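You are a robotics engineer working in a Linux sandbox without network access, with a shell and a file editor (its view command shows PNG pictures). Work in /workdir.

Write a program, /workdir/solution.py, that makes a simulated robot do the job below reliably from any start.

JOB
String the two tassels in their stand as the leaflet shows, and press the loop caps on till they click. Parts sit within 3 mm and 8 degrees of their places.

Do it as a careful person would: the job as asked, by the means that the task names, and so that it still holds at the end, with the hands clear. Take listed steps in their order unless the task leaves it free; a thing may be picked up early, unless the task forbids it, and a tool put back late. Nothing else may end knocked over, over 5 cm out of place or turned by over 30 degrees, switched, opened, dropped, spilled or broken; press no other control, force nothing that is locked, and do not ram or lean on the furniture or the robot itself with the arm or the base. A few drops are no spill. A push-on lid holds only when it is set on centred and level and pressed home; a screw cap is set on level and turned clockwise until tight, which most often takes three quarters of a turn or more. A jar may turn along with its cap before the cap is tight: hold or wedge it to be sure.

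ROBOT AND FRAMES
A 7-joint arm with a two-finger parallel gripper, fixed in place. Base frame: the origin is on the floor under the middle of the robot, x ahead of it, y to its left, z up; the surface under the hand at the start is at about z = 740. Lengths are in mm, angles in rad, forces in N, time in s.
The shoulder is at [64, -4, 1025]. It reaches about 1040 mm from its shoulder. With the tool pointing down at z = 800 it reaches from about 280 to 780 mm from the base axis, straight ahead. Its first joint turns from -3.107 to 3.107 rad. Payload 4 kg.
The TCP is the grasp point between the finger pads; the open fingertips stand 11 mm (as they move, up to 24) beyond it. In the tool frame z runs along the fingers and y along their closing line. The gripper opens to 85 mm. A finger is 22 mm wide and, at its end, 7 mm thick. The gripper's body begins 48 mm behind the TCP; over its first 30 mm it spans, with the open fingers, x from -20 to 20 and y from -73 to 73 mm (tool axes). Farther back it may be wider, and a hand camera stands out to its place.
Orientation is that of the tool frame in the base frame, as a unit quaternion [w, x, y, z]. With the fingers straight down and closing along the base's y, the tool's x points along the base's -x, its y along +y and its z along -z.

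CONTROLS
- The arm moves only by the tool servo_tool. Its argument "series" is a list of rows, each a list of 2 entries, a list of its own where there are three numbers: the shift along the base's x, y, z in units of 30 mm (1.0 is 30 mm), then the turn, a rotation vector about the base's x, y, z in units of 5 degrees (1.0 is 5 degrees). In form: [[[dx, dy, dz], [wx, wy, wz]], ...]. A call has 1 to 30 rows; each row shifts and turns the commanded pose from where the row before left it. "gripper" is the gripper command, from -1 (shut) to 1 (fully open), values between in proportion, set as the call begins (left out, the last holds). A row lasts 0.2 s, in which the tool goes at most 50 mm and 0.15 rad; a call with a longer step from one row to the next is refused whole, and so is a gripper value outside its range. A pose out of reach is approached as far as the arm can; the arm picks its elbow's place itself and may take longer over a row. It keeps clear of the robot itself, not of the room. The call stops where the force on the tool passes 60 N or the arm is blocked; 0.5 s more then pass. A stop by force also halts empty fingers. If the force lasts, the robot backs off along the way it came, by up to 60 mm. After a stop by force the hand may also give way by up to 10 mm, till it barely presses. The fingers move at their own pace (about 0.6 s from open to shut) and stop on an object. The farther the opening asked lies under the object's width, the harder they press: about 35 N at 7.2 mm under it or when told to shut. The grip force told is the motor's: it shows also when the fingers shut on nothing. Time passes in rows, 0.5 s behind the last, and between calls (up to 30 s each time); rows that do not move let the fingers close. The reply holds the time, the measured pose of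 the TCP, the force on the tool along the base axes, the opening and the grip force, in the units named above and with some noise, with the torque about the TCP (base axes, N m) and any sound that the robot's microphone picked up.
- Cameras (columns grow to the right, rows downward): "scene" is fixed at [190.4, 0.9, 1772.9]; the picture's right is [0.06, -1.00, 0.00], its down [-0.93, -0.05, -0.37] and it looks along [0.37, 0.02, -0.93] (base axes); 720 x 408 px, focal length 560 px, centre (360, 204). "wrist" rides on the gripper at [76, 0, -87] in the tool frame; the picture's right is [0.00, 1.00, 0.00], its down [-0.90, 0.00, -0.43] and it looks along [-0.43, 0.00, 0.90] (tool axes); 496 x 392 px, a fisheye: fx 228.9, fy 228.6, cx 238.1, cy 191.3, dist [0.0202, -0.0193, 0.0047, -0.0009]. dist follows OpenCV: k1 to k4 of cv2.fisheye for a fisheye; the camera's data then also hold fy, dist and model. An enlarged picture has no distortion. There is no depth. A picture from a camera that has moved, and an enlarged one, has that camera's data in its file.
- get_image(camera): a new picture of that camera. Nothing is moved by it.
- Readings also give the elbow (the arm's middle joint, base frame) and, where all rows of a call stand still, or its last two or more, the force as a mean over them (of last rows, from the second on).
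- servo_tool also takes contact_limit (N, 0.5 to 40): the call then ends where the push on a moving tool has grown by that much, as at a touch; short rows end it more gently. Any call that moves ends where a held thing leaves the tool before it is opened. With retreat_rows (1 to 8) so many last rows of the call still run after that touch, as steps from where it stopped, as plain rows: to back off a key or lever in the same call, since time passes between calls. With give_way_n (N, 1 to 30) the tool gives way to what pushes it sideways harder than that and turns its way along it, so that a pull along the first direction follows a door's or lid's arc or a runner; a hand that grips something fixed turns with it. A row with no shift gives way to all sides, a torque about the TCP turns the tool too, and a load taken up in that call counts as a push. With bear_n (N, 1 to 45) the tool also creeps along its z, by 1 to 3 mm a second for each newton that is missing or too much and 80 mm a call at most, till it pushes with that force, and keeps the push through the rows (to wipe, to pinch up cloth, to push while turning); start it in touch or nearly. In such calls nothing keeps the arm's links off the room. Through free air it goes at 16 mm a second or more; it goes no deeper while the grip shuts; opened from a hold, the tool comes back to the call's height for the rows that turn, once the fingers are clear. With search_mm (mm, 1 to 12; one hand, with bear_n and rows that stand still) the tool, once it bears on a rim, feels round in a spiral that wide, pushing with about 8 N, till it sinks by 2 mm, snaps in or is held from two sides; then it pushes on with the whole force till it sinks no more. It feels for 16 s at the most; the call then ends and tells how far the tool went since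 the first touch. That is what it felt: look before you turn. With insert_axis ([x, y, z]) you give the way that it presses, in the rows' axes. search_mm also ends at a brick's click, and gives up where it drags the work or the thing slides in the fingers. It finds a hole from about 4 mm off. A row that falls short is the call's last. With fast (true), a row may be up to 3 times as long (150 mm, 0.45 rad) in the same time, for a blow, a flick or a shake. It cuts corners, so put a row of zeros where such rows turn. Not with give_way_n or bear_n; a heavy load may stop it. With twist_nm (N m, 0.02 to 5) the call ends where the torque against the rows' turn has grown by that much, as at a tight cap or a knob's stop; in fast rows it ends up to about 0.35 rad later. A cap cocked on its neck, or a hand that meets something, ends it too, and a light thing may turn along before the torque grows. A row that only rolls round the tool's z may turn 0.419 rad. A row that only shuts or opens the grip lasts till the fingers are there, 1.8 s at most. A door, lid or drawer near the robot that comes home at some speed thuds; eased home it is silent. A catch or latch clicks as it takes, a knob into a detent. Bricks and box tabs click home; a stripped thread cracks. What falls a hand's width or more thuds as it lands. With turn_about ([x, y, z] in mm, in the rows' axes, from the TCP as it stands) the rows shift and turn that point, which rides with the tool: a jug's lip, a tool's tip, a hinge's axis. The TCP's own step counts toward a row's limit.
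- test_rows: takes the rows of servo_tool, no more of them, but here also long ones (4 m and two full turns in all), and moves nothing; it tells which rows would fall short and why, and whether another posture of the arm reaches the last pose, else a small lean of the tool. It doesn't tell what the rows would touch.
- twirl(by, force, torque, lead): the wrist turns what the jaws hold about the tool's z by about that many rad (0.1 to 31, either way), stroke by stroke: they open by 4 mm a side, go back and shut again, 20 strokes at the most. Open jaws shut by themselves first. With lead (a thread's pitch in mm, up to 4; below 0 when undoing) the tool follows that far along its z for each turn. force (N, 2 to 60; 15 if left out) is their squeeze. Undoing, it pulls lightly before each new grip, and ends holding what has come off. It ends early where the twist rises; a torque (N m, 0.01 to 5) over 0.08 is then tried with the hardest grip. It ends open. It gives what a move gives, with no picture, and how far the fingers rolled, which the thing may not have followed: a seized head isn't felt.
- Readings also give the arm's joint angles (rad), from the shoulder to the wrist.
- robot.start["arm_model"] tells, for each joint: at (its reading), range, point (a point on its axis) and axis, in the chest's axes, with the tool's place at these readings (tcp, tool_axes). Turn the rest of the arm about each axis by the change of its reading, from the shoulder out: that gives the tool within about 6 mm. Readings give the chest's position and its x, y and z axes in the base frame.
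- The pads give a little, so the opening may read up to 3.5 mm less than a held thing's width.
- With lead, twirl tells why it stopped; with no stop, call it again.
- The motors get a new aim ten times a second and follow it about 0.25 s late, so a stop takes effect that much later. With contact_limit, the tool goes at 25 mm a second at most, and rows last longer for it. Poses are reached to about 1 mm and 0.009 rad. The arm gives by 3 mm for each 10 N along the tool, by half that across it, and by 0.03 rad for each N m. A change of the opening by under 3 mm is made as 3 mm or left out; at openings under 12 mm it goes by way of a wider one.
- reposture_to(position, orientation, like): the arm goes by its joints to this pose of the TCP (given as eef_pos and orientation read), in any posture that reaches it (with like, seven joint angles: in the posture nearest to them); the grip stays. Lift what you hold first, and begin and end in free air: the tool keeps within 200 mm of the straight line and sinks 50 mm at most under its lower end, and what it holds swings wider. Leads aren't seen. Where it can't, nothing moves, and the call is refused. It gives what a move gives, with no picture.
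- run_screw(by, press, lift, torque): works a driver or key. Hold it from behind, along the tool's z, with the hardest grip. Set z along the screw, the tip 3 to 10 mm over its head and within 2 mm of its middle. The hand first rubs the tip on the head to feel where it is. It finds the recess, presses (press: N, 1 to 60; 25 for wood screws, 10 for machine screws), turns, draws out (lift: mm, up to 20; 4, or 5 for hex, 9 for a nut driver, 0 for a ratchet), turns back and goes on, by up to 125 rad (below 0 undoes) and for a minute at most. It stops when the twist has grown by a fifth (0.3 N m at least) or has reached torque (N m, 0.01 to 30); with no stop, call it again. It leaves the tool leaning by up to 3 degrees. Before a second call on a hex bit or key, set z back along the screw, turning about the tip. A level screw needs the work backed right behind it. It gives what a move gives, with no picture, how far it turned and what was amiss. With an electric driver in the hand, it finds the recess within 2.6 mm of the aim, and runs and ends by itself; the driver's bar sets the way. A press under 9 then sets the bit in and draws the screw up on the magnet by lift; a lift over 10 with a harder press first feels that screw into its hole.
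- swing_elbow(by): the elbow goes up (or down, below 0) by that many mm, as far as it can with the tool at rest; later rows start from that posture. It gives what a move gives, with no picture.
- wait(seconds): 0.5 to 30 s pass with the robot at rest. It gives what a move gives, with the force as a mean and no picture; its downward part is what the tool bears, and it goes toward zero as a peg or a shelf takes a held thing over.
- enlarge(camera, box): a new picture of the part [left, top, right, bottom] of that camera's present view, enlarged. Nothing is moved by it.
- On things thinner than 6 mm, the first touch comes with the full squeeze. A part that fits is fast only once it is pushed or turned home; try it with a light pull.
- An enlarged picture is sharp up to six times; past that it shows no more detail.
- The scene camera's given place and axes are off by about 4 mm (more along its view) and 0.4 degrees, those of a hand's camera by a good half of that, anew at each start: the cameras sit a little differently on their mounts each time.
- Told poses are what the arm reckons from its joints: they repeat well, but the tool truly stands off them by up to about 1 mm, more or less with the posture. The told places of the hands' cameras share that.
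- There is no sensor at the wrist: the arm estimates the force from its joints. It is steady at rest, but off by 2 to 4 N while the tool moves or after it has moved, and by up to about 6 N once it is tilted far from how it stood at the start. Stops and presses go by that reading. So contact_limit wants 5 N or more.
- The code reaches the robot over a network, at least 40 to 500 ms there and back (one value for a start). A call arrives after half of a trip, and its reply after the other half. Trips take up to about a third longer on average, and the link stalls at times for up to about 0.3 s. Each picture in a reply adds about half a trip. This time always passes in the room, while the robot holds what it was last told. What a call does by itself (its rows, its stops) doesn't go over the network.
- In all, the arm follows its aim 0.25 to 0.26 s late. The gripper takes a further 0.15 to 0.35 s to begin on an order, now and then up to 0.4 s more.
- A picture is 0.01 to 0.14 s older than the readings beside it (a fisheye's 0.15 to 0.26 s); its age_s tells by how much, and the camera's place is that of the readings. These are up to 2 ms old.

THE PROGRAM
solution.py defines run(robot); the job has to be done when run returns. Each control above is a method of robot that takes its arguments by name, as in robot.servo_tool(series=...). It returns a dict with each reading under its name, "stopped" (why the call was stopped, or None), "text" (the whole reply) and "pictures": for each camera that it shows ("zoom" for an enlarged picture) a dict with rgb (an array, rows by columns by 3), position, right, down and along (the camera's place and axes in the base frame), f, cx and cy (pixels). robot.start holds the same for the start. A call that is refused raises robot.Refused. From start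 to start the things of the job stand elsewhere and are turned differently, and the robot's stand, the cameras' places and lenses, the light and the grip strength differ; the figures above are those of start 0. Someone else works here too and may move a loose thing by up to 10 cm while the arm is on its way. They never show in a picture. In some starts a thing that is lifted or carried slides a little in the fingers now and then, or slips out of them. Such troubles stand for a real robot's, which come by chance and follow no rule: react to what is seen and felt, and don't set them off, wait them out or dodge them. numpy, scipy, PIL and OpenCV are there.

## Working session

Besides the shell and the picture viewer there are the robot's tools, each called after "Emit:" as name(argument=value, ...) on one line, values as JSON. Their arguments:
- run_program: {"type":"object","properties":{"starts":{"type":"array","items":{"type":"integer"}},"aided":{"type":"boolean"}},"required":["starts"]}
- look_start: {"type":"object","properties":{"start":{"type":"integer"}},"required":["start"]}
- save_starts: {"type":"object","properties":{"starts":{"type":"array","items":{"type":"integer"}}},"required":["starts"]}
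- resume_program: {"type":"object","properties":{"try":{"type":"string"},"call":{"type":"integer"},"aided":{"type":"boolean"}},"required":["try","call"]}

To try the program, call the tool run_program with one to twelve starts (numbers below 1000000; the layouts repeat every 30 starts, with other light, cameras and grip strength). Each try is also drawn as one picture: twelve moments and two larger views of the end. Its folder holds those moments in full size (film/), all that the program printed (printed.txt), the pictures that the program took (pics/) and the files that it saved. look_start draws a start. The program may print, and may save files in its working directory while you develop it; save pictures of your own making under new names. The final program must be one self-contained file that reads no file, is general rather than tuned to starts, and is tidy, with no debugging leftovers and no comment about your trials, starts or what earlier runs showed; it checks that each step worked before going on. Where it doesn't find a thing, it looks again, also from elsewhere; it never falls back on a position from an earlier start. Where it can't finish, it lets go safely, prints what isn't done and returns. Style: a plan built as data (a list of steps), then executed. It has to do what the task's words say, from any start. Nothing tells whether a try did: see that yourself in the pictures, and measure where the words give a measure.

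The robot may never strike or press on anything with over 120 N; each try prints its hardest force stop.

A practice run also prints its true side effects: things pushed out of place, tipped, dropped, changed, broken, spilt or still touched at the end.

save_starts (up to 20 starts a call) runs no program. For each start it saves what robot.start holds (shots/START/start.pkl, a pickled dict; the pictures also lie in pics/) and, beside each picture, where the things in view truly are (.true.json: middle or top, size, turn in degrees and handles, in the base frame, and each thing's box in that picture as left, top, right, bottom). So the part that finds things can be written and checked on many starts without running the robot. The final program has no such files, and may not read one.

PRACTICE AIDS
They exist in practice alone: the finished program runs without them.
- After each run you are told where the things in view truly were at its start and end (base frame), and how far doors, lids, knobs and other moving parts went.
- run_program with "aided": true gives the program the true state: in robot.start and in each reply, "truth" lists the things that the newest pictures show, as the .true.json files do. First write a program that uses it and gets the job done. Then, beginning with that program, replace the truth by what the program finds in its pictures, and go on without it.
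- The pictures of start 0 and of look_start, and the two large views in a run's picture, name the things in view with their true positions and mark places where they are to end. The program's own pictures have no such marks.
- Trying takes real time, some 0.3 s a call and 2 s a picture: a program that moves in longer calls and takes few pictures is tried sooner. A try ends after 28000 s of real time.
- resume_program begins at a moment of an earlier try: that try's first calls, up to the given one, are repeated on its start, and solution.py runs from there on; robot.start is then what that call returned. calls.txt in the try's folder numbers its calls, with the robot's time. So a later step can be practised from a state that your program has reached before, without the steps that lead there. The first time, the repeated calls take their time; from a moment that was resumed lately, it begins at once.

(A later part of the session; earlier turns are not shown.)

```bash
cd /workdir && ls && wc -l src/* && cat src/p1_base.py src/p3_arm.py
```

```text
a.png
b.png
build.sh
dev
pics
runs
sheet0.png
sheet1.png
shots
solution.py
src
start0
  250 src/p1_base.py
  410 src/p2_vision.py
  219 src/p3_arm.py
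  149 src/p4_bench.py
  194 src/p5_planner.py
  406 src/p6_job.py
 1628 total
"""String two tie-back tassels in their stand and press the loop caps on.

Things are found by colour in the wrist camera's pictures and measured by fitting their outlines.
The hand holds a part at a slant, so that the stem passes in front of the gripper's body.
Lengths are in mm, forces in N and angles in degrees, except for joint angles (rad).
"""
from copy import copy
from dataclasses import dataclass, replace
from functools import cached_property
from itertools import product

import cv2
import numpy as np
from scipy.ndimage import gaussian_filter1d
from scipy.spatial.transform import Rotation

UP = np.array([0.0, 0.0, 1.0])


class Setback(Exception):
    """An attempt at a step went wrong; the step can be tried afresh."""


# ---------------------------------------------------------------- geometry

@dataclass(frozen=True, eq=False)
class Pose:
    """A frame: its axes as columns, and its origin."""
    axes: np.ndarray
    at: np.ndarray

    def __call__(self, points):
        return np.asarray(points, float) @ self.axes.T + self.at

    def __matmul__(self, other):
        return Pose(self.axes @ other.axes, self(other.at))

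    def local(self, points):
        return (np.asarray(points, float) - self.at) @ self.axes

    def inverse(self):
        return Pose(self.axes.T, -self.at @ self.axes)

    def moved(self, shift):
        return Pose(self.axes, self.at + shift)

    def spun(self, angle):
        return Pose(self.axes @ turn("Z", angle), self.at)

    @property
    def z(self):
        return self.axes[:, 2]


def unit(vectors):
    return vectors / (np.linalg.norm(vectors, axis=-1, keepdims=True) + 1e-12)


def ramp(values, low, high):
    return np.clip((values - low) / (high - low), 0.0, 1.0)


def wrapped(angle, period=360.0):
    return (angle + period / 2) % period - period / 2


def heading(vector):
    return np.degrees(np.arctan2(vector[1], vector[0]))


def angle_between(a, b):
    return np.degrees(np.arccos(np.clip(unit(a) @ unit(b), -1.0, 1.0)))


def turn(order, angles):
    return Rotation.from_euler(order, angles, degrees=True).as_matrix()


def axes_along(z):
    """The base axes, tipped the shortest way onto a new z."""
    return turn("ZYZ", [heading(z), angle_between(z, UP), -heading(z)])


def hand_axes(azimuth, slant, roll=0.0):
    """Tool axes with the camera's side toward azimuth and the fingers slanted that way."""
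    return turn("ZXY", [azimuth, roll, -slant]) @ np.diag([1.0, -1.0, -1.0])


def hand_angles(axes):
    """The inverse of hand_axes."""
    azimuth, roll, pitch = Rotation.from_matrix(axes * [1, -1, -1]).as_euler("ZXY", degrees=True)
    return np.array([azimuth, -pitch, roll])


def ring(radius, z, count):
    angles = np.linspace(0, 2 * np.pi, count, endpoint=False)
    return np.column_stack([radius * np.cos(angles), radius * np.sin(angles), np.full(count, z)])


def lathe(profile, count):
    return np.vstack([ring(radius, z, count) for radius, z in profile])


def dotted(corners, spacing):
    """Points along a line through some corners."""
    return np.vstack([*(np.linspace(a, b, int(np.linalg.norm(b - a) / spacing) + 1, endpoint=False)
                        for a, b in zip(corners, corners[1:])), corners[-1]])


def rectangle(half, z, spacing):
    """Points round a rectangle, clockwise."""
    corners = np.array([(1, 1), (1, -1), (-1, -1), (-1, 1), (1, 1)]) * half
    return np.pad(dotted(corners, spacing)[:-1], ((0, 0), (0, 1)), constant_values=z)


def extent(profile, cosines):
    """How far a turned shape reaches along directions that have these cosines to its axis."""
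    cosines = np.clip(cosines, -1.0, 1.0)[..., None]
    return (profile[:, 1] * cosines + profile[:, 0] * np.sqrt(1 - cosines ** 2)).max(axis=-1)


# ---------------------------------------------------------------- the kit

@dataclass(frozen=True, eq=False)
class Kind:
    """A sort of part. Its frame lies in the middle of its foot, with z along its hole."""
    name: str
    colour: str
    profile: np.ndarray         # (radius, z) from foot to top
    waist: float                # the z at which it is gripped
    reversible: bool = False
    roughness: float = 0.0      # how far its ribs stand out of the profile

    @property
    def height(self):
        return self.profile[-1, 1]

    @property
    def middle(self):
        return UP * self.height / 2

    @property
    def width(self):
        return 2 * np.interp(self.waist, self.profile[:, 1], self.profile[:, 0])

    @property
    def radius(self):
        """That of a ball round its body."""
        return np.linalg.norm(self.profile - [0, self.height / 2], axis=1).max()


def bead(name, colour, height, radii, roughness=0.0):
    """A part that is the same either way up, from its radii between waist and end."""
    levels = np.array([0.0, 0.3, 0.55, 0.75, 0.9, 1.0])
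    profile = np.column_stack([np.r_[radii[:0:-1], radii], np.r_[1 - levels[:0:-1], 1 + levels] * height / 2])
    return Kind(name, colour, profile, height / 2, True, roughness)


SKIRT = Kind("tassel skirt", "red", np.array([(25.0, 0), (20.6, 66.5), (17.5, 70)]), 52.0, roughness=0.4)
RUFF = bead("ruff", "yellow", 13, [26.0, 25.8, 25.3, 24.3, 22.2, 18.0], roughness=1.0)
BELL = Kind("bell mould", "red", np.array([(20.0, 0), (20.9, 2.9), (21.1, 7.1), (20.3, 12.9), (18.6, 18.6),
                                           (15.9, 22.9), (13.4, 25.7), (11.3, 27.5), (6.0, 29)]), 7.0)
COLLAR = bead("collar", "cream", 9, [15.1, 15.0, 14.7, 14.3, 13.4, 11.1], roughness=0.6)
BALL = bead("ball mould", "yellow", 27, [15.8, 15.45, 14.4, 12.9, 10.55, 6.0])
DISC = bead("disc bead", "green", 9, [12.4, 12.3, 12.0, 11.5, 10.85, 9.15])
SMALL = bead("small bead", "red", 16, [10.45, 10.25, 9.65, 8.9, 7.7, 5.1])
CAP = Kind("loop cap", "yellow", np.array([(8.5, 0), (8.5, 12.7), (4.1, 17)]), 10.5)
KINDS = (SKIRT, RUFF, BELL, COLLAR, BALL, DISC, SMALL, CAP)     # in the leaflet's order
BEADS = KINDS[1:-1]

PLAY = {SKIRT: 1.5, SMALL: 2.8}         # between a part's top and the next one's foot
BORE, CHAMFER = 2.75, 1.0
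STEM_RADIUS, STEM_TOP = 2.0, 183.8
LOOP_Z, LOOP_RADIUS, LOOP_WIRE = 22.65, 6.7, 1.2

TABLE_Z, MAT_Z = 740.0, 749.0
MAT_HALF = np.array([158.0, 428.0])     # the mat's x points away from the robot
MAT_BORDER = 8.0
TABLE_HALF = np.array([400.0, 690.0])   # round the mat's middle
STAND_HALF = np.array([39.0, 111.0])
STAND_PLATE, STAND_TOP = 20.0, 38.0
SOCKET_Y = (65.0, -65.0)
SOCKET_RADII = (28.2, 32.9)
LEAFLET_HALF, LEAFLET_LENGTH, LEAFLET_LEAN = 208.0, 297.0, 33.5
LEAFLET_SECTION = np.array([(0.0, 0.0, 0.0), turn("Y", LEAFLET_LEAN) @ UP * LEAFLET_LENGTH, (190.0, 0.0, 0.0)])


def stem_profile(start):
    """The skirt's stem from a height upward."""
    return np.array([(STEM_RADIUS, start), (STEM_RADIUS, STEM_TOP - 2.4), (0.8, STEM_TOP)])


def loop_line(count, radius=LOOP_RADIUS):
    """A circle round a cap's loop, which lies in the cap's y-z plane."""
    return ring(radius, 0.0, count)[:, [2, 0, 1]] + LOOP_Z * UP


def seat_height(kind):
    """The height of a strung part's foot over the skirt's foot; for a cap, before it is pressed."""
    return sum(below.height + PLAY.get(below, 0.0) for below in KINDS[:KINDS.index(kind)])


def entry_depth(kind):
    """How far a part goes down from the socket's rim, or the stem's tip, to its seat."""
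    return STAND_TOP - STAND_PLATE if kind is SKIRT else STEM_TOP - seat_height(kind)


@dataclass(eq=False)
class Part:
    kind: Kind
    pose: Pose

    @staticmethod
    def along(kind, middle, axis):
        return Part(kind, Pose(axes_along(axis), middle - axis * kind.height / 2))

    @property
    def middle(self):
        return self.pose(self.kind.middle)

    @property
    def tilt(self):
        return self.lean(UP)

    def lean(self, direction):
        angle = angle_between(self.pose.z, direction)
        return min(angle, 180 - angle) if self.kind.reversible else angle

    @cached_property
    def solids(self):
        """The part as convex solids, each given by points on its surface."""
        solids = [lathe(dotted(self.kind.profile, 7), 20)]
        if self.kind is SKIRT:
            solids.append(lathe(dotted(stem_profile(SKIRT.height), 6), 4))
        if self.kind is CAP:
            solids.append(loop_line(12, LOOP_RADIUS + LOOP_WIRE))
        return [self.pose(solid) for solid in solids]

    @property
    def points(self):
        return np.vstack(self.solids)

    def turned(self, axes):
        """The part with other axes, and its middle where it is."""
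        return Part(self.kind, Pose(axes, self.middle - axes @ self.kind.middle))

    def flipped(self):
        return self.turned(self.pose.axes * [1, -1, -1])


# ---------------------------------------------------------------- the arm

CRUISE_Z = 1015.0       # an empty hand with its TCP at this height clears everything on the table
UPPER_ARM, FOREARM, HAND_LENGTH = 420.8, 314.3, 309.5
WRIST_REACH = (275.0, 724.0)
WIDE_OPEN = 85.0
CAMERA = Pose(np.array([[0, -0.9029, -0.4298], [1, 0, 0], [0, -0.4298, 0.9029]]), np.array([75.6, -0.5, -87.5]))
STILL = [[0.0, 0.0, 0.0], [0.0, 0.0, 0.0]]


class Arm:
    """Moves the tool by poses and takes pictures with its camera."""

    def __init__(self, robot):
        self.robot = robot
        first_joint = robot.start["arm_model"]["point"][0]
        self.shoulder = np.array(robot.start["chest position"]) + [first_joint[0], first_joint[1], 0.0]
        self.lens = robot.start["pictures"]["wrist"]
        self.mount = Pose(np.eye(3), np.zeros(3))       # the true camera in the frame of the told one
        self.cast = np.zeros(3, np.float32)
        self.clicks = 0
        self.note(robot.start)
        self.aim = self.pose

    def note(self, reply):
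        self.reply = reply
        self.clicks += any(line.startswith("heard") and ("snap" in line or "click" in line)
                           for line in reply["text"].splitlines())
        w, x, y, z = reply["orientation"]
        self.pose = Pose(Rotation.from_quat([x, y, z, w]).as_matrix(), np.array(reply["eef_pos"], float))

    def wrist(self, pose):
        return pose.at - HAND_LENGTH * pose.z - self.shoulder

    def posture(self, pose):
        """Joint angles with the elbow up that reach a pose, or None."""
        wrist = self.wrist(pose)
        distance, outward = np.linalg.norm(wrist), np.hypot(*wrist[:2])
        if not WRIST_REACH[0] < distance < WRIST_REACH[1] or outward < 200:
            return None
        elbow = np.arccos((distance ** 2 - UPPER_ARM ** 2 - FOREARM ** 2) / (2 * UPPER_ARM * FOREARM))
        swing = np.arctan2(wrist[1], wrist[0])
        lean = np.arctan2(outward, wrist[2]) - np.arctan2(FOREARM * np.sin(elbow), UPPER_ARM + FOREARM * np.cos(elbow))
        hand = Rotation.from_euler("ZY", [swing, lean + elbow]).as_matrix().T @ pose.axes * [-1, -1, 1]
        options = [(-np.arctan2(s * hand[1, 2], s * hand[0, 2]), s * np.arccos(np.clip(hand[2, 2], -1, 1)),
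                    -np.arctan2(s * hand[2, 1], -s * hand[2, 0])) for s in (1, -1)]
        options = [q for q in options if np.all(np.abs(q) < (2.95, 1.97, 2.95))]
        if not options:
            return None
        return np.r_[swing, lean, 0.0, elbow, min(options, key=lambda q: abs(q[0]) + abs(q[2]))]

    def strain(self, pose):
        """How awkward a pose is to reach: about 0 if it is easy, and infinite if it is out of reach."""
        joints = self.posture(pose)
        if joints is None:
            return np.inf
        distance, (twist, bend, roll) = np.linalg.norm(self.wrist(pose)), np.abs(joints[4:])
        limits = ramp(-distance, -310, -275) + ramp(distance, 695, 725) + ramp(bend, 1.7, 2.0)
        return limits + 0.15 * (twist + roll) + ramp(twist, 2.3, 3.0) + ramp(roll, 2.3, 3.0)

    def above(self, pose, height):
        """A pose raised to a height, and drawn in if that takes it out of reach."""
        raised = pose.moved(UP * max(0.0, height - pose.at[2]))
        wrist = self.wrist(raised)
        excess = np.hypot(*wrist[:2]) - np.sqrt((WRIST_REACH[1] - 8) ** 2 - wrist[2] ** 2)
        return raised.moved(-max(0.0, excess) * unit(wrist * [1, 1, 0]))

    def rows(self, path):
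        return [[((b.at - a.at) / 30).tolist(),
                 (Rotation.from_matrix(b.axes @ a.axes.T).as_rotvec(degrees=True) / 5).tolist()]
                for a, b in zip([self.aim, *path], path)]

    def can_follow(self, path, onward):
        stride = -(-len(path) // (30 - len(onward)))
        return "fall short" not in self.robot.test_rows(series=self.rows([*path[::-stride][::-1], *onward]))["text"]

    def follow(self, path, **options):
        """Goes through the poses, one a row. True if nothing stopped it."""
        for first in range(0, len(path), 30):
            piece, start = path[first:first + 30], self.aim
            self.note(self.robot.servo_tool(series=self.rows(piece), **options))
            self.aim = piece[-1]
            if self.reply["stopped"] or np.linalg.norm(self.pose.at - self.aim.at) > 25:
                way = unit(self.aim.at - start.at)
                reached = start.moved(way * (way @ (self.pose.at - start.at)))
                self.aim = reached if "contact_limit" in options else self.pose
                return False
        return True

    def line(self, goal, step=40.0):
        twist = Rotation.from_matrix(goal.axes @ self.aim.axes.T).as_rotvec()
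        shift = goal.at - self.aim.at
        count = int(np.ceil(max(np.linalg.norm(shift) / step, np.linalg.norm(twist) / 0.12, 1)))
        return [Pose(Rotation.from_rotvec(twist * share).as_matrix() @ self.aim.axes, self.aim.at + shift * share)
                for share in np.arange(1, count + 1) / count]

    def arc(self, goal, step=40.0):
        """A path round the shoulder that keeps the wrist within reach and never winds the hand past its stop."""
        ends = [np.hypot(*self.wrist(pose)[:2]) for pose in (self.aim, goal)]

        def polar(pose):
            offset, (azimuth, slant, roll) = pose.at - self.shoulder, hand_angles(pose.axes)
            twist = wrapped(azimuth - heading(self.wrist(pose)))
            return [heading(offset), np.hypot(*offset[:2]), offset[2], twist, slant, roll]

        def cartesian(bearing, radius, height, twist, slant, roll):
            ahead, aside, _ = HAND_LENGTH * hand_axes(twist, slant, roll)[:, 2]
            ahead += np.clip(np.sqrt(max(radius ** 2 - aside ** 2, 0.0)) - ahead, min(*ends, 310), max(*ends, 640))
            swing = bearing - heading((ahead, aside))
            return Pose(hand_axes(swing + twist, slant, roll), self.shoulder + turn("Z", swing) @ (ahead, aside, height))

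        count = 1
        while True:
            path = [cartesian(*values) for values in np.linspace(polar(self.aim), polar(goal), count + 1)[1:]]
            longest = (np.linalg.norm(self.rows(path), axis=2) / (step / 30, step / 27)).max()
            if longest <= 1:
                return path
            count = int(count * longest) + 1

    def fly(self, path):
        """A move through free air."""
        if not self.follow(path):
            raise Setback(f"a move was cut short ({self.reply['stopped']})")

    def go(self, goal, step=40.0):
        self.fly(self.line(goal, step))

    def feel(self, shift, step, limit):
        """A straight move that ends at a touch. True if it went all the way."""
        return self.follow(self.line(self.aim.moved(shift), step), contact_limit=limit)

    def settle(self, goal, tolerance=0.4):
        """Goes to a nearby pose and trims what the joints' coarse steps leave over."""
        self.go(goal, 15.0)
        for _ in range(5):
            error = goal.at - self.pose.at
            if np.linalg.norm(error * [1, 1, 0.5]) < tolerance:
                break
            self.go(self.aim.moved(np.clip(0.75 * error, -2, 2)))

    def rise(self, height=CRUISE_Z):
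        if self.aim.at[2] < height - 2:
            self.go(self.above(self.aim, height))

    def reposture(self, goal):
        """Goes to a pose by the joints, into the elbow-up posture. True if that was possible."""
        x, y, z, w = Rotation.from_matrix(goal.axes).as_quat().tolist()
        joints = self.posture(goal)
        if joints is None:
            return False
        try:
            self.note(self.robot.reposture_to(position=goal.at.tolist(), orientation=[w, x, y, z],
                                              like=joints.tolist()))
        except self.robot.Refused:
            return False
        self.aim = self.pose
        return not self.reply["stopped"]

    def travel(self, goal, onward=()):
        """Crosses over the table to a high pose, in a posture from which the onward poses can be reached."""
        self.rise(goal.at[2])
        path = self.arc(goal)
        if self.can_follow(path, onward):
            self.fly(path)
            self.aim = self.aim.moved((self.pose.at - self.aim.at) / 2)     # summed rows drift
            return
        self.rise(goal.at[2] + 70)
        if not (self.reposture(self.above(goal, goal.at[2] + 70)) and self.can_follow([goal], onward)):
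            raise Setback("the arm finds no way to a pose")
        self.go(goal)

    def outlook(self, point, aside, height):
        """A high pose from which the camera looks down on a point, past the fingertips."""
        offset = point - self.shoulder
        lean = np.interp(np.hypot(*offset[:2]), (200, 420, 700, 950), (-18, 0, 0, 22))
        axes, sight = hand_axes(heading(offset), lean + 10), hand_axes(heading(offset), lean)[:, 2]
        camera = axes @ CAMERA.at
        at = point + sight * (height + camera[2] - point[2]) / sight[2] - camera + aside * axes[:, 1]
        return self.above(Pose(axes, at), height)

    def overlook(self, point, aside=0.0, height=CRUISE_Z):
        """Takes the empty hand over a point, and unwinds the arm if it has become twisted."""
        goal = self.outlook(point, aside, height)
        self.travel(goal)
        joints = self.reply["joint angles"]
        if abs(joints[2]) > 0.9 or abs(joints[4]) > 1.7:
            self.rise(CRUISE_Z + 70)
            self.reposture(self.aim)
            self.go(goal)

    def open_to(self, width):
        self.note(self.robot.servo_tool(series=[STILL] * 2, gripper=float(np.clip(2 * width / WIDE_OPEN - 1, -1, 1))))

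    def grips(self, width):
        """Whether the fingers are pressing on something about so wide."""
        return self.reply["grasp_force"] > 8 and -6.5 < self.reply["opening"] - width < 4

    def fingers(self):
        """What of the hand shows in its camera, as solids."""
        return list(self.pose(hand_corners(self.reply["opening"])[:7]))

    def look(self, point, radius):
        """An enlarged picture of what lies within a radius of a point."""
        x, y, z = (self.pose @ CAMERA).local(point)
        scale = self.lens["f"] * np.arctan2(np.hypot(x, y), z) / (np.hypot(x, y) + 1e-9)
        size = np.array(self.lens["rgb"].shape[1::-1])
        half = max(size[0] / 12, self.lens["f"] * np.arctan(radius / np.linalg.norm([x, y, z])))
        centre = np.clip([self.lens["cx"] + scale * x, self.lens["cy"] + scale * y], half, size - half)
        self.note(self.robot.wait(seconds=0.5))
        reply = self.robot.enlarge(camera="wrist", box=np.r_[centre - half, centre + half].tolist())
        return View(reply["pictures"]["zoom"], self.mount, self.cast)

    def look_from_two_sides(self, point, radius):
        self.overlook(point, -50)
        first = self.look(point, radius)
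        self.go(self.aim.moved(100 * self.aim.axes[:, 1]))
        return [first, self.look(point, radius)]
```

```bash
cd /workdir && cat src/p5_planner.py
```

```text
# ---------------------------------------------------------------- planning grasps

SKY_Z = 990.0           # nothing on the table reaches higher
CARRY_Z = 795.0         # no loose bead reaches higher
CARRY_STEP = 18.0
SPARE = 12.0            # how much wider than a part the fingers open round it
BEST_SLANT = {SKIRT: 56.0, CAP: 56.0}       # of the fingers against a part's axis
BEAD_SLANT = 38.0

# Places on a finger pad, from the middle of its tip, and how far within its edges each one lies.
PAD_SPOTS = np.array(list(product(np.arange(-9.5, 9.6, 0.5), [0.0], -np.arange(1.5, 8.1, 0.5))))
PAD_MARGINS = np.sort([11 - np.abs(PAD_SPOTS[:, 0]), -PAD_SPOTS[:, 2]], axis=0).T @ (0.95, 0.05)


@dataclass
class Grasp:
    """How a part is held."""
    kind: Kind
    grip: Pose          # the part in the tool frame
    width: float

    def tool(self, part_pose):
        return part_pose @ self.grip.inverse()

    def part(self, tool):
        return Part(self.kind, tool @ self.grip)

    def hang(self, tool):
        """How far the part, and how far the hand, reach below the TCP."""
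        return np.array([tool.at[2] - points[..., 2].min()
                         for points in (self.part(tool).points, tool(hand_corners(self.width)))])


class Planner:
    """Chooses how to hold parts, so that the arm reaches both ends of their way and the hand touches nothing else."""

    def __init__(self, arm, bench):
        self.arm, self.bench = arm, bench

    def aloft(self, grasp, tool):
        return self.arm.above(tool, max(CRUISE_Z, SKY_Z + grasp.hang(tool).max()))

    def low_way(self, grasp, goal):
        """A gentle path to a place over a pose, on which a held part is lifted no higher than it has to be."""
        held, obstacles = Part(grasp.kind, grasp.grip).points, self.bench.obstacles([])
        boxes = np.vstack([hand_boxes(grasp.width), [(held.min(axis=0), held.max(axis=0))]])
        obstacles = obstacles[obstacles[:, 2] > CARRY_Z - 10]
        path = [self.arm.aim]
        for pose in self.arm.arc(Pose(goal.axes, np.r_[goal.at[:2], path[0].at[2]]), CARRY_STEP):
            pose = pose.moved(UP * (max(path[-1].at[2], CARRY_Z + grasp.hang(pose).max()) - pose.at[2]))
            ceiling = self.aloft(grasp, pose).at[2]
            while pose.at[2] < ceiling and (self.arm.posture(pose) is None or hand_gap(boxes, pose.local(obstacles)) < 25):
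                pose = pose.moved(CARRY_STEP / 2 * UP)
            while path[-1].at[2] < pose.at[2] - CARRY_STEP:
                path.append(path[-1].moved(CARRY_STEP * UP))
            path.append(pose)
        return path[1:]

    def descent(self, grasp, tool):
        """The way down to a part: high over it, with the fingers just over it, and round it."""
        closing = tool.axes[:, 1]
        depth = grasp.part(tool).solids[0][:, 2].max() - tool(hand_corners(grasp.width)[:2])[..., 2].min()
        hover = tool.moved(unit(UP - closing[2] * closing) * (depth + 18))
        return [self.aloft(grasp, hover), hover, tool]

    def descent_cost(self, grasp, tool, obstacles):
        high, hover, _ = way = self.descent(grasp, tool)
        strain = max(self.arm.strain(pose) for pose in way)
        body = tool(hand_corners(grasp.width + SPARE)[4:])
        if strain == np.inf or np.min(body[..., 2] - self.bench.level(body, 40)) < 8:
            return np.inf
        boxes, gap = hand_boxes(grasp.width + SPARE), np.inf
        obstacles = obstacles[np.linalg.norm((obstacles - tool((0, 0, -130)))[:, :2], axis=1) < 300]
        for at in dotted(np.array([tool.at, hover.at, high.at]), 30):
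            gap = min(gap, hand_gap(boxes, Pose(tool.axes, at).local(obstacles[obstacles[:, 2] > at[2] - 60])))
            if gap < 2:
                return np.inf
        return strain + 6 * ramp(-gap, -14, -2) ** 2

    def holds(self, part, direct):
        """Ways to put the fingers round a part, likeliest first: cost, tool axes, part, z of the grip, width."""
        kind, bearing = part.kind, heading(part.middle - self.arm.shoulder)
        best = BEST_SLANT.get(kind, BEAD_SLANT)
        variants = [(0.0, part)] + [(0.0, part.flipped())] * (kind.reversible and direct)
        if kind in (BALL, SMALL) and not direct:
            variants += [(10.0, part.turned(np.eye(3)))]
        if kind is CAP:
            variants += [(1.5, part.turned(turn("Z", skew) @ part.pose.axes)) for skew in (-12, 12)]
        slants = wrapped(best + np.arange(0, 360, 6))
        angles = np.array(list(product(range(0, 360, 10), slants[(-56 < slants) & (slants < 105)] if direct else slants)))
        hands = turn("ZY", angles * [1, -1]) * [1, -1, -1]
        options = []
        for extra, variant in variants:
            tilt = angle_between(variant.pose.z, UP)
            frame = turn("ZY", [heading(variant.pose.z) if 1 < tilt < 179 else bearing, tilt])
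            costs = extra + 0.05 * np.abs(wrapped(angles[:, 1] - best))
            options += [(cost, axes, variant, kind.waist, kind.width) for cost, axes in zip(costs, frame @ hands)]
        if not direct and kind is not SKIRT:
            length = part.pose.local(part.points)[:, 2].max()
            endwise = part.pose.axes @ turn("ZX", list(product(range(0, 360, 6), (90, -90))))
            options += [(8.0, axes, part, length / 2, length) for axes in endwise]
        options = [(cost + 6 * abs(axes[2, 1]), axes, *rest) for cost, axes, *rest in options
                   if axes[2, 2] < -0.3 and abs(axes[2, 1]) < 0.6]
        return sorted(options, key=lambda option: option[0])

    def deepest(self, part, axes, waist, width, direct):
        """The grasp that has a part farthest within the pads while they clear the ground, and by how much."""
        ys = np.linspace(width / 2, (width + SPARE) / 2 + 7.5, 3)
        finger = [*product((-11, 0, 11), ys, (0, -8)), *product((-11, 11), ys[::2], (-16, -24, -32)),
                  *product((-7, 7), [ys[-1] + 7.5], [-6])]
        pads = np.vstack([finger, np.multiply(finger, (1, -1, 1))]) @ axes.T
        tips = part.pose(waist * UP) - PAD_SPOTS @ axes.T
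        points = tips[:, None] + pads
        fits = np.min(points[..., 2] - self.bench.level(points, 2.2), axis=1) > 1.1
        if direct:
            fits &= np.min((points - part.pose.at) @ part.pose.z, axis=1) > (-2.0 if part.kind is CAP else 0.8)
        best = (PAD_MARGINS * fits).argmax()
        tool = Pose(axes, tips[best] - fingertip(width) * axes[:, 2])
        return Grasp(part.kind, tool.inverse() @ part.pose, width), PAD_MARGINS[best] * fits[best]

    def grasp(self, part, side=None):
        """The best grasp of a loose part, or None; given a side, one with which it can be seated there."""
        direct, obstacles = side is not None, self.bench.obstacles([part])
        least, chosen, seatings = np.inf, None, {}
        for cost, axes, variant, waist, width in self.holds(part, direct):
            if cost >= least:
                break
            if cost + self.arm.strain(Pose(axes, part.middle - 17 * axes[:, 2])) >= least:
                continue
            grasp, margin = self.deepest(variant, axes, waist, width, direct)
            cost += 0.4 * max(0.0, min(part.kind.waist / 2, 5) - margin) ** 2
            if margin < 1.5 or cost >= least or hand_gap(hand_boxes(width)[6:], Part(part.kind, grasp.grip).points) < 5:
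                continue
            cost += self.descent_cost(grasp, grasp.tool(variant.pose), obstacles)
            if direct and cost < least:
                key = tuple(grasp.grip.z.round(2))
                if key not in seatings:
                    seatings[key] = self.seating(grasp, side)[0]
                cost += seatings[key]
            if cost < least:
                least, chosen = cost, (grasp, grasp.tool(variant.pose))
        return chosen

    def approach(self, grasp, tool):
        """The way to a seat: two poses from which the camera sees past the held part, and one over the seat."""
        kind = grasp.kind
        over = tool.moved((entry_depth(kind) + 12) * UP)
        back = np.cross(tool.axes[:, 1], UP) * np.sign(tool.axes[2, 0] + 0.3)
        shift = 60 * back + 30 * UP if kind is SKIRT else 45 * back
        return [over.moved(shift + aside * tool.axes[:, 1]) for aside in (-40, 40)] + [over]

    def seating(self, grasp, side):
        """The cost and the tool's pose of the best way to seat a held part; the cost is infinite if there is none."""
        seat, tassel = self.bench.seat(grasp.kind, side), self.bench.tassels[side]
        boxes, obstacles = hand_boxes(grasp.width + SPARE), self.bench.obstacles(tassel)
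        obstacles = obstacles[obstacles[:, 2] > seat.at[2] - 90]
        tools = [grasp.tool(seat.spun(yaw)) for yaw in range(0, 360, 10)]
        least, chosen = np.inf, None
        if any(hand_gap(boxes[4:], tools[0].local(part.points)) < 4 for part in tassel):
            return least, chosen
        for strain, tool in sorted(((self.arm.strain(tool), tool) for tool in tools), key=lambda pair: pair[0]):
            if strain >= least:
                break
            way = [*self.approach(grasp, tool), tool]
            gap = min(hand_gap(boxes, pose.local(obstacles)) for pose in way)
            cost = max(self.arm.strain(pose) for pose in way) + 4 * ramp(-gap, -16, -5) ** 2
            if gap > 5 and cost < least:
                least, chosen = cost, tool
        return least, chosen

    def laying(self, grasp, side):
        """The tool's pose that lays a held part on a free spot, from where it can be taken to a side; or None."""
        def unrest(slant):
            tool = Pose(hand_axes(0.0, slant), np.zeros(3))
            tilt, (part, hand) = grasp.part(tool).tilt, grasp.hang(tool)
            on_its_side = abs(tilt - 90) + 10 * (grasp.kind.width / grasp.kind.height) ** 2
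            return min(tilt, on_its_side) + 5 * max(0.0, hand - part) + 0.02 * abs(slant - 20)

        bench, obstacles = self.bench, self.bench.obstacles([])
        slant = min(range(-38, 62), key=unrest)
        spots = bench.mat(list(product(range(-290, 100, 60), range(-360, 361, 60), [0])))
        spots = [spot for spot in spots if np.ptp(bench.level(spot + ring(45.0, 0.0, 16))) == 0
                 and np.linalg.norm((obstacles - spot)[:, :2], axis=1).min() > 55]
        spots.sort(key=lambda spot: abs(np.hypot(*(spot - self.arm.shoulder)[:2]) - 540))
        for spot, twist in product(spots[:12], (0, 30, -30, 60, -60, 90, -90, 130, -130)):
            tool = Pose(hand_axes(heading(spot - self.arm.shoulder) + twist, slant), spot)
            tool = tool.moved(UP * (bench.level(spot) - spot[2] + max(grasp.hang(tool) + (0.7, 1.2))))
            part = grasp.part(tool)
            clear = min(np.linalg.norm((obstacles - point)[:, :2], axis=1).min() for point in part.points[::7]) > 12
            if clear and self.descent_cost(grasp, tool, obstacles) < np.inf and (side is None or self.grasp(part, side)):
                return tool
        return None
```

```bash
cd /workdir && cat src/p6_job.py
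```

```text
# ---------------------------------------------------------------- the job

ATTEMPTS = 10
TOUCH = 6.0
PRESS = 52.0
SQUEEZE = 12.0          # how far under a part's width the fingers are told to shut
SURVEY_Z = 1085.0
# Spots on the table, in the mat's frame, over which the hand looks for parts.
NEAR_SPOTS = [(20, 0), (20, 310), (-230, 310), (-230, 0), (-230, -310), (20, -310)]
FAR_SPOTS = [(-100, -520), (170, -430), (-100, -150), (90, -130), (90, 130), (-100, 150), (170, 430), (-100, 520)]


class Job:
    def __init__(self, robot):
        self.robot = robot
        self.arm = Arm(robot)
        self.bench = self.planner = None
        self.grasp = None
        self.clicks = 0         # how many had been heard before the cap in hand
        self.attempt = 0        # how often the present step has been tried before

    # -------- finding things

    def locate_mat(self):
        """The mat's rough frame, from the scene camera or else from a sweep of the hand."""
        picture = self.robot.get_image(camera="scene")["pictures"]["scene"]
        mat = spot_mat([View(picture, cast=View(picture).colour_cast())])
        if mat is None:
            spots = [self.arm.shoulder * [1, 1, 0] + turn("Z", bearing) @ (550, 0, MAT_Z) for bearing in range(-120, 121, 30)]
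            mat = spot_mat([self.look_wide(spot) for spot in spots])
        if mat is None:
            raise Setback("the mat is not in sight")
        return mat

    def look_wide(self, spot):
        self.arm.overlook(spot, height=SURVEY_Z)
        return self.arm.look(spot, 250)

    def calibrate(self, mat):
        """Finds the tint of the light, and how the wrist camera sits on the hand."""
        arm = self.arm
        for x, y in ((-180, 0), (0, 250), (0, -250)):
            arm.mount, arm.cast = None, 0.0
            arm.cast = self.look_wide(mat((x, y, 0))).colour_cast()
            view = arm.look(arm.pose.at, 55)
            arm.mount, match = camera_mount(view, arm.pose, arm.reply["opening"])
            if match > 0.8:
                return
        raise Setback("the fingers are not clear in the picture")

    def survey(self, step):
        """Finds the mat, the stand and the loose parts."""
        arm = self.arm
        arm.open_to(WIDE_OPEN)
        mat = self.locate_mat()
        self.calibrate(mat)
        views, fingers = zip(*((self.look_wide(mat((x, y, 0))), arm.fingers()) for x, y in NEAR_SPOTS))
        level = ((20.0, 20.0, 0.01), (0.01, 0.01, 3.0))
        mat, _ = fit(spot_mat(views) or mat, views, mat_edges, (15, 8, 4, 2), level)
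        stand = next(filter(None, (spot_stand(view, mat) for view in views)), None)
        if stand is None:
            raise Setback("the stand is not in sight")
        stand, match = fit(stand, arm.look_from_two_sides(stand(STAND_PLATE * UP), 135), stand_edges, (5, 3, 2, 1), level)
        if match < 0.4:
            raise Setback("the stand is not clear in the pictures")
        behind = [mat.moved(mat.axes @ (MAT_HALF[0] + 20, y, TABLE_Z - MAT_Z)) for y in range(-120, 121, 20)]
        leaflet, _ = best_match(fit(guess, views, leaflet_edges, (20, 12, 6, 3, 1.5), level) for guess in behind)
        self.bench = Bench(mat, stand, leaflet)
        self.planner = Planner(arm, self.bench)
        for view, hand in zip(views, fingers):
            self.bench.take_in(view, hand)

    def sightings(self, kind, near):
        """Yields parts of a kind: first those already noted, then what a search of the table turns up."""
        arm, bench, traces, tried = self.arm, self.bench, [], []
        spots = [spot for group in (NEAR_SPOTS, FAR_SPOTS) for spot in
                 sorted(bench.mat([(x, y, 0) for x, y in group]), key=lambda spot: np.linalg.norm(spot - arm.pose.at))]
        while True:
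            fresh = [part for part in (*bench.loose, *traces)
                     if part.kind is kind and all(np.linalg.norm(part.middle - spot) > 15 for spot in tried)]
            if fresh:
                part = min(fresh, key=lambda part: (part in traces, np.linalg.norm(part.middle - near)))
                tried.append(part.middle)
                yield part
            elif spots:
                view = self.look_wide(spots.pop(0))
                bench.take_in(view, arm.fingers())
                traces += bench.traces(kind, view, arm.fingers())
            else:
                return

    def measure(self, sighting):
        """A closer look at a part and its neighbours. Returns the part, or None if it is not there."""
        arm, bench, kind = self.arm, self.bench, sighting.kind
        views = arm.look_from_two_sides(sighting.middle, 110 if kind is SKIRT else 45)
        bench.take_in(arm.look(sighting.middle, 190), arm.fingers())
        bench.forget(sighting.middle)
        clear = [view.without(bench.solids(bench.loose)) for view in views]
        part, match = recognise(kind, clear, sighting.middle)
        if match < 0.6:
            return None
        part = bench.at_rest(part, clear)
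        bench.note(part)
        return part if all(view.shows(part.solids[0]).all() for view in views) else None

    # -------- taking and laying down

    def fetch(self, kind, side):
        """Takes up a part, held so that it can be seated; one that lies awkwardly is first laid down better."""
        awkward = []
        for sighting in self.sightings(kind, self.bench.seat(kind, side).at):
            part = self.measure(sighting)
            if part is None:
                continue
            choice = self.planner.grasp(part, side)
            if choice is None and (detour := self.planner.grasp(part)):
                self.pick(part, *detour)
                part = self.measure(self.lay_down(side))
                choice = part and self.planner.grasp(part, side)
            if choice:
                self.pick(part, *choice)
                return
            awkward.append(part)
        self.bench.loose = [part for part in self.bench.loose if part.kind.colour != kind.colour or part.kind is SKIRT]
        raise Setback(f"no {kind.name} is " + ("within the hand's reach" if awkward else "in sight"))

    def pick(self, part, grasp, tool):
        arm, kind = self.arm, part.kind
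        high, hover, _ = self.planner.descent(grasp, tool)
        arm.open_to(grasp.width + SPARE)
        arm.travel(high, [hover, tool])
        arm.go(hover, 25)
        view = arm.look(part.middle, kind.radius + 12)
        seen, match = refine(part, [view], (3, 2, 1, 0.7), ((3.0, 3.0, 0.1), 0.1))
        shift = seen.middle - part.middle
        if match < 0.55 or np.linalg.norm(shift) > 4.5:
            raise Setback(f"the {kind.name} is no longer where it was")
        tool = tool.moved(shift)
        arm.go(hover.moved(shift))
        if arm.feel(tool.at - arm.aim.at, 5, TOUCH + 2):
            arm.settle(tool, 0.6)
        elif arm.pose.at[2] - tool.at[2] < 2.5:
            arm.go(arm.aim.moved(1.2 * UP))
        else:
            raise Setback(f"the fingers met something on their way to the {kind.name}")
        arm.open_to(grasp.width - SQUEEZE)
        if not arm.grips(grasp.width):
            raise Setback(f"the fingers did not close on the {kind.name} as expected")
        self.grasp = replace(grasp, grip=grasp.grip.moved(arm.pose.local(tool.at) * [1, 0, 1]))
        self.bench.forget(part.middle)
        arm.go(hover.moved(shift), 10)
        self.check_grip()

    def carry(self, goal, onward):
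        """Takes the held part to a pose, in a posture from which the onward poses can be reached."""
        arm, planner, onward = self.arm, self.planner, [goal, *onward]
        path = planner.low_way(self.grasp, goal)
        if arm.can_follow(path, onward):
            arm.fly(path)
        else:
            arm.go(planner.aloft(self.grasp, arm.aim), CARRY_STEP)
            arm.travel(planner.aloft(self.grasp, goal), onward)
        arm.go(goal, CARRY_STEP)

    def check_grip(self):
        if not self.arm.grips(self.grasp.width):
            raise Setback(f"the {self.grasp.kind.name} has left the fingers")

    def look_at_held(self):
        """Measures how the part sits in the fingers by now."""
        arm, kind = self.arm, self.grasp.kind
        view = arm.look(self.grasp.part(arm.pose).middle, 75 if kind is SKIRT else kind.radius + 10)
        self.check_grip()
        part, match = find_held(self.grasp.part(arm.pose), view, arm.pose, arm.reply["opening"])
        if match < 0.5:
            raise Setback(f"the {kind.name} is not clear in the fingers")
        self.grasp = Grasp(kind, arm.pose.inverse() @ part.pose, self.grasp.width)

    def let_go(self):
        """Opens the fingers and lifts them clear. Returns the part as it was left."""
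        arm, grasp = self.arm, self.grasp
        part = grasp.part(arm.pose)
        arm.open_to(grasp.width + SPARE)
        self.grasp = None
        high, hover, _ = self.planner.descent(grasp, arm.aim)
        arm.go(hover, 15)
        arm.go(high, 30)
        arm.open_to(WIDE_OPEN)
        return part

    def lay_down(self, side=None):
        """Lays the held part on a free spot of the table, and returns it."""
        arm = self.arm
        tool = self.planner.laying(self.grasp, side) or self.planner.laying(self.grasp, None)
        if tool is None:
            raise Setback(f"there is no free spot for the {self.grasp.kind.name}")
        self.carry(self.planner.descent(self.grasp, tool)[1], [tool])
        if not arm.feel(tool.at - arm.aim.at, 4, TOUCH):
            arm.go(arm.aim.moved(UP))
        part = self.let_go()
        self.bench.note(part)
        return part

    # -------- seating parts

    def locate_socket(self, views, side):
        stand, match = fit(self.bench.stand, views, lambda pose, view: socket_edges(pose, view, [SOCKET_Y[side]]),
                           (2.5, 1.5, 1, 0.7), ((2.0, 2.0, 0.5), 0.01))
        if match < 0.5:
            raise Setback("the socket is not clear in the pictures")
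        return stand((0.0, SOCKET_Y[side], STAND_TOP))

    def locate_stem(self, views, kind, side):
        skirt, profile = self.bench.tassels[side][0].pose, stem_profile(max(seat_height(kind), STEM_TOP - 25))

        def edges(pose, view):
            outline = outline_edges(view, pose(lathe(profile, 16)), 60, colour="yellow")
            return [outline.where(pose.local(outline.points)[:, 2] > profile[0, 1] + 1)]

        trials = [fit(skirt.moved(shift), views, edges, (1.5, 1, 0.6, 0.6), ((3.0, 3.0, 0.7), 0.5), STEM_TOP * UP)
                  for shift in [np.zeros(3), *ring(2.5, 0.0, 6)]]
        stem, match = best_match(trials)
        if match < 0.4:
            raise Setback("the stem is not clear in the pictures")
        return stem(STEM_TOP * UP)

    def line_up(self, kind, side):
        """Brings a part just over its socket or stem. Returns the tool's pose at which it is seated."""
        if self.grasp is None:
            self.fetch(kind, side)
        arm, planner = self.arm, self.planner
        _, tool = planner.seating(self.grasp, side)
        if tool is None:
            self.lay_down(side)
            raise Setback(f"the {kind.name} sat badly in the fingers")
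        first, second, over = planner.approach(self.grasp, tool)
        depth, seat = entry_depth(kind), self.bench.seat(kind, side)
        mouth = seat(depth * UP)
        radius = 45 if kind is SKIRT else 25
        self.carry(first, [second, over, tool])
        views = [arm.look(mouth, radius)]
        arm.go(second, CARRY_STEP)
        views.append(arm.look(mouth, radius))
        self.look_at_held()
        mouth = self.locate_socket(views, side) if kind is SKIRT else self.locate_stem(views, kind, side)
        held = self.grasp.part(tool)
        if kind.reversible and held.pose.z[2] < 0:
            held = held.flipped()
            self.grasp.grip = tool.inverse() @ held.pose
        if held.tilt > 10:
            raise Setback(f"the {kind.name} has turned in the fingers")
        seated = self.grasp.tool(Pose(axes_along(held.pose.z).T @ held.pose.axes, mouth - depth * UP))
        arm.go(seated.moved((depth + 12) * UP), 20)
        arm.settle(seated.moved((depth + 3) * UP))
        return seated

    def lower(self, seated, height, enough, step):
        """Lowers the held part to a height over its seat, or till it touches. True if it got low enough."""
        for _ in range(2):
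            self.arm.feel((seated.at[2] + height - self.arm.pose.at[2]) * UP, step, TOUCH)
            self.check_grip()
            if self.arm.pose.at[2] - seated.at[2] < enough:
                return True
        return False

    def set_in(self, step):
        """Stands a skirt in its socket, or puts a part on its stem."""
        kind, depth = step.kind, entry_depth(step.kind)
        if self.attempt and self.grasp is None and self.confirm(step):
            return
        if self.attempt % 3 == 2 and self.grasp:
            self.lay_down(step.side)
        seated = self.line_up(kind, step.side)
        if not self.lower(seated, max(depth - 10, 0.5), depth - (3.5 if kind is CAP else 7), 2):
            raise Setback(f"the {kind.name} caught on its way in")
        if kind is not CAP and not self.lower(seated, 1.0, 7 if kind is SKIRT else depth - kind.height, 5):
            raise Setback(f"the {kind.name} stuck short of its place")
        if self.arm.reply["stopped"]:
            self.arm.go(self.arm.aim.moved(0.5 * UP))
        self.let_go()
        if not self.confirm(step):
            raise Setback(f"the {kind.name} is not seen in its place")

    def inspect(self, kind, side):
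        """The part that two pictures show in its place, or None."""
        seat = Part(kind, self.bench.seat(kind, side))
        views = self.arm.look_from_two_sides(seat.middle, kind.radius + 15)
        part, match = refine_any_roll(seat, views, (4, 2.5, 1.5, 1), (3.0, (1.0, 1.0, 15.0)))
        return part if match > 0.5 and np.all(np.abs(part.middle - seat.middle) < (3, 3, 4)) else None

    def confirm(self, step):
        """Counts a part to its tassel if it is seen in its place."""
        if self.inspect(step.kind, step.side) is None:
            return False
        self.bench.tassels[step.side].append(Part(step.kind, self.bench.seat(step.kind, step.side)))
        return True

    def loop_twist(self, cap):
        """How far a cap's loop is turned from the line of the stand."""
        return wrapped(heading(cap.pose.axes[:, 0]) - heading(self.bench.stand.axes[:, 0]), 180)

    def take_loop(self, cap):
        """Grips a cap's loop from above, with the fingertips over its shoulder, and turns it into line."""
        arm, twist, width = self.arm, self.loop_twist(cap), 2 * LOOP_WIRE
        at = cap.pose(CAP.height * UP) + (fingertip(width) + 2.0) * UP
        tools = [Pose(self.bench.stand.axes @ hand_axes(azimuth, 0.0), at) for azimuth in (90, -90)]
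        tool = min(tools, key=lambda tool: arm.strain(tool) + arm.strain(tool.spun(-twist)))
        turned = tool.spun(-twist)
        arm.open_to(2 * LOOP_RADIUS + SPARE)
        arm.travel(arm.above(turned, CRUISE_Z), [turned, tool])
        arm.go(turned, 8)
        seen, match = refine(cap, [arm.look(cap.middle, 30)], (2.5, 1.5, 1), ((2.0, 2.0, 0.1), 0.1))
        if match < 0.4:
            raise Setback("the cap is not clear between the fingers")
        arm.settle(turned.moved(seen.middle - cap.middle))
        arm.open_to(0.0)
        if not arm.grips(width):
            raise Setback("the fingers did not close on the loop as expected")
        arm.go(Pose(tool.axes, arm.aim.at))

    def press_till_click(self):
        arm, start = self.arm, self.arm.aim
        unloaded = arm.reply["wrist_force"][2]
        while arm.clicks == self.clicks and arm.reply["wrist_force"][2] - unloaded < PRESS and start.at[2] - arm.pose.at[2] < 9:
            arm.go(arm.aim.moved(-1.2 * UP))
        arm.go(start, 4)

    def press_on(self, step):
        """Turns a cap's loop as the leaflet shows it, and presses the cap on till it clicks."""
        arm, cap = self.arm, self.inspect(CAP, step.side)
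        if cap is None:
            self.bench.tassels[step.side][KINDS.index(CAP):] = []
            self.set_in(step)
            raise Setback("the cap had to be set on again")
        self.take_loop(cap)
        self.press_till_click()
        arm.open_to(2 * LOOP_RADIUS + SPARE)
        arm.rise()
        arm.open_to(WIDE_OPEN)
        if arm.clicks == self.clicks:
            raise Setback("the cap did not click")
        cap = self.inspect(CAP, step.side)
        if cap is None or abs(self.loop_twist(cap)) > 6:
            raise Setback("the cap is not seen sitting as the leaflet shows")
        self.clicks = arm.clicks

    def stand_clear(self, step):
        if self.grasp:
            self.lay_down()
        self.arm.rise(SURVEY_Z)

    # -------- carrying out the plan

    def recover(self):
        """After a setback: lifts the hand clear, with the part if it still has it."""
        arm = self.arm
        arm.note(self.robot.wait(seconds=1.0))
        if self.grasp and arm.reply["grasp_force"] > 8:
            arm.go(self.planner.aloft(self.grasp, arm.aim), 15)
            return
        if self.grasp or arm.reply["grasp_force"] > 8:
            arm.open_to(arm.reply["opening"] + SQUEEZE + SPARE)
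        self.grasp = None
        arm.rise()
        arm.open_to(WIDE_OPEN)

    def carry_out(self, step, troubled=False):
        """Tries a step till it is done. False if it could not be."""
        for self.attempt in range(ATTEMPTS):
            try:
                if troubled or self.attempt:
                    self.recover()
                step.action(self, step)
                return True
            except (Setback, self.robot.Refused) as setback:
                print(f"{step.text}: {setback}")
        return False


@dataclass(frozen=True)
class Step:
    text: str
    action: callable
    kind: Kind = None
    side: int = None


SIDES = tuple(enumerate(("left", "right")))
PLAN = [
    Step("find the stand and the parts", Job.survey),
    *(Step(f"stand a skirt in the {name} socket", Job.set_in, SKIRT, side) for side, name in SIDES),
    *(Step(f"string the {name} {kind.name}", Job.set_in, kind, side) for kind in BEADS for side, name in SIDES),
    *(Step(f"{verb} the {name} loop cap on", action, CAP, side)
      for side, name in SIDES for verb, action in (("set", Job.set_in), ("press", Job.press_on))),
    Step("take the hand clear", Job.stand_clear),
]


def run(robot):
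    job = Job(robot)
    for index, step in enumerate(PLAN):
        if not job.carry_out(step):
            job.carry_out(PLAN[-1], troubled=True)
            print("Not done:", "; ".join(left.text for left in PLAN[index:-1] or PLAN[-1:]))
            return
    print("Both tassels are strung, and both caps have clicked.")
```

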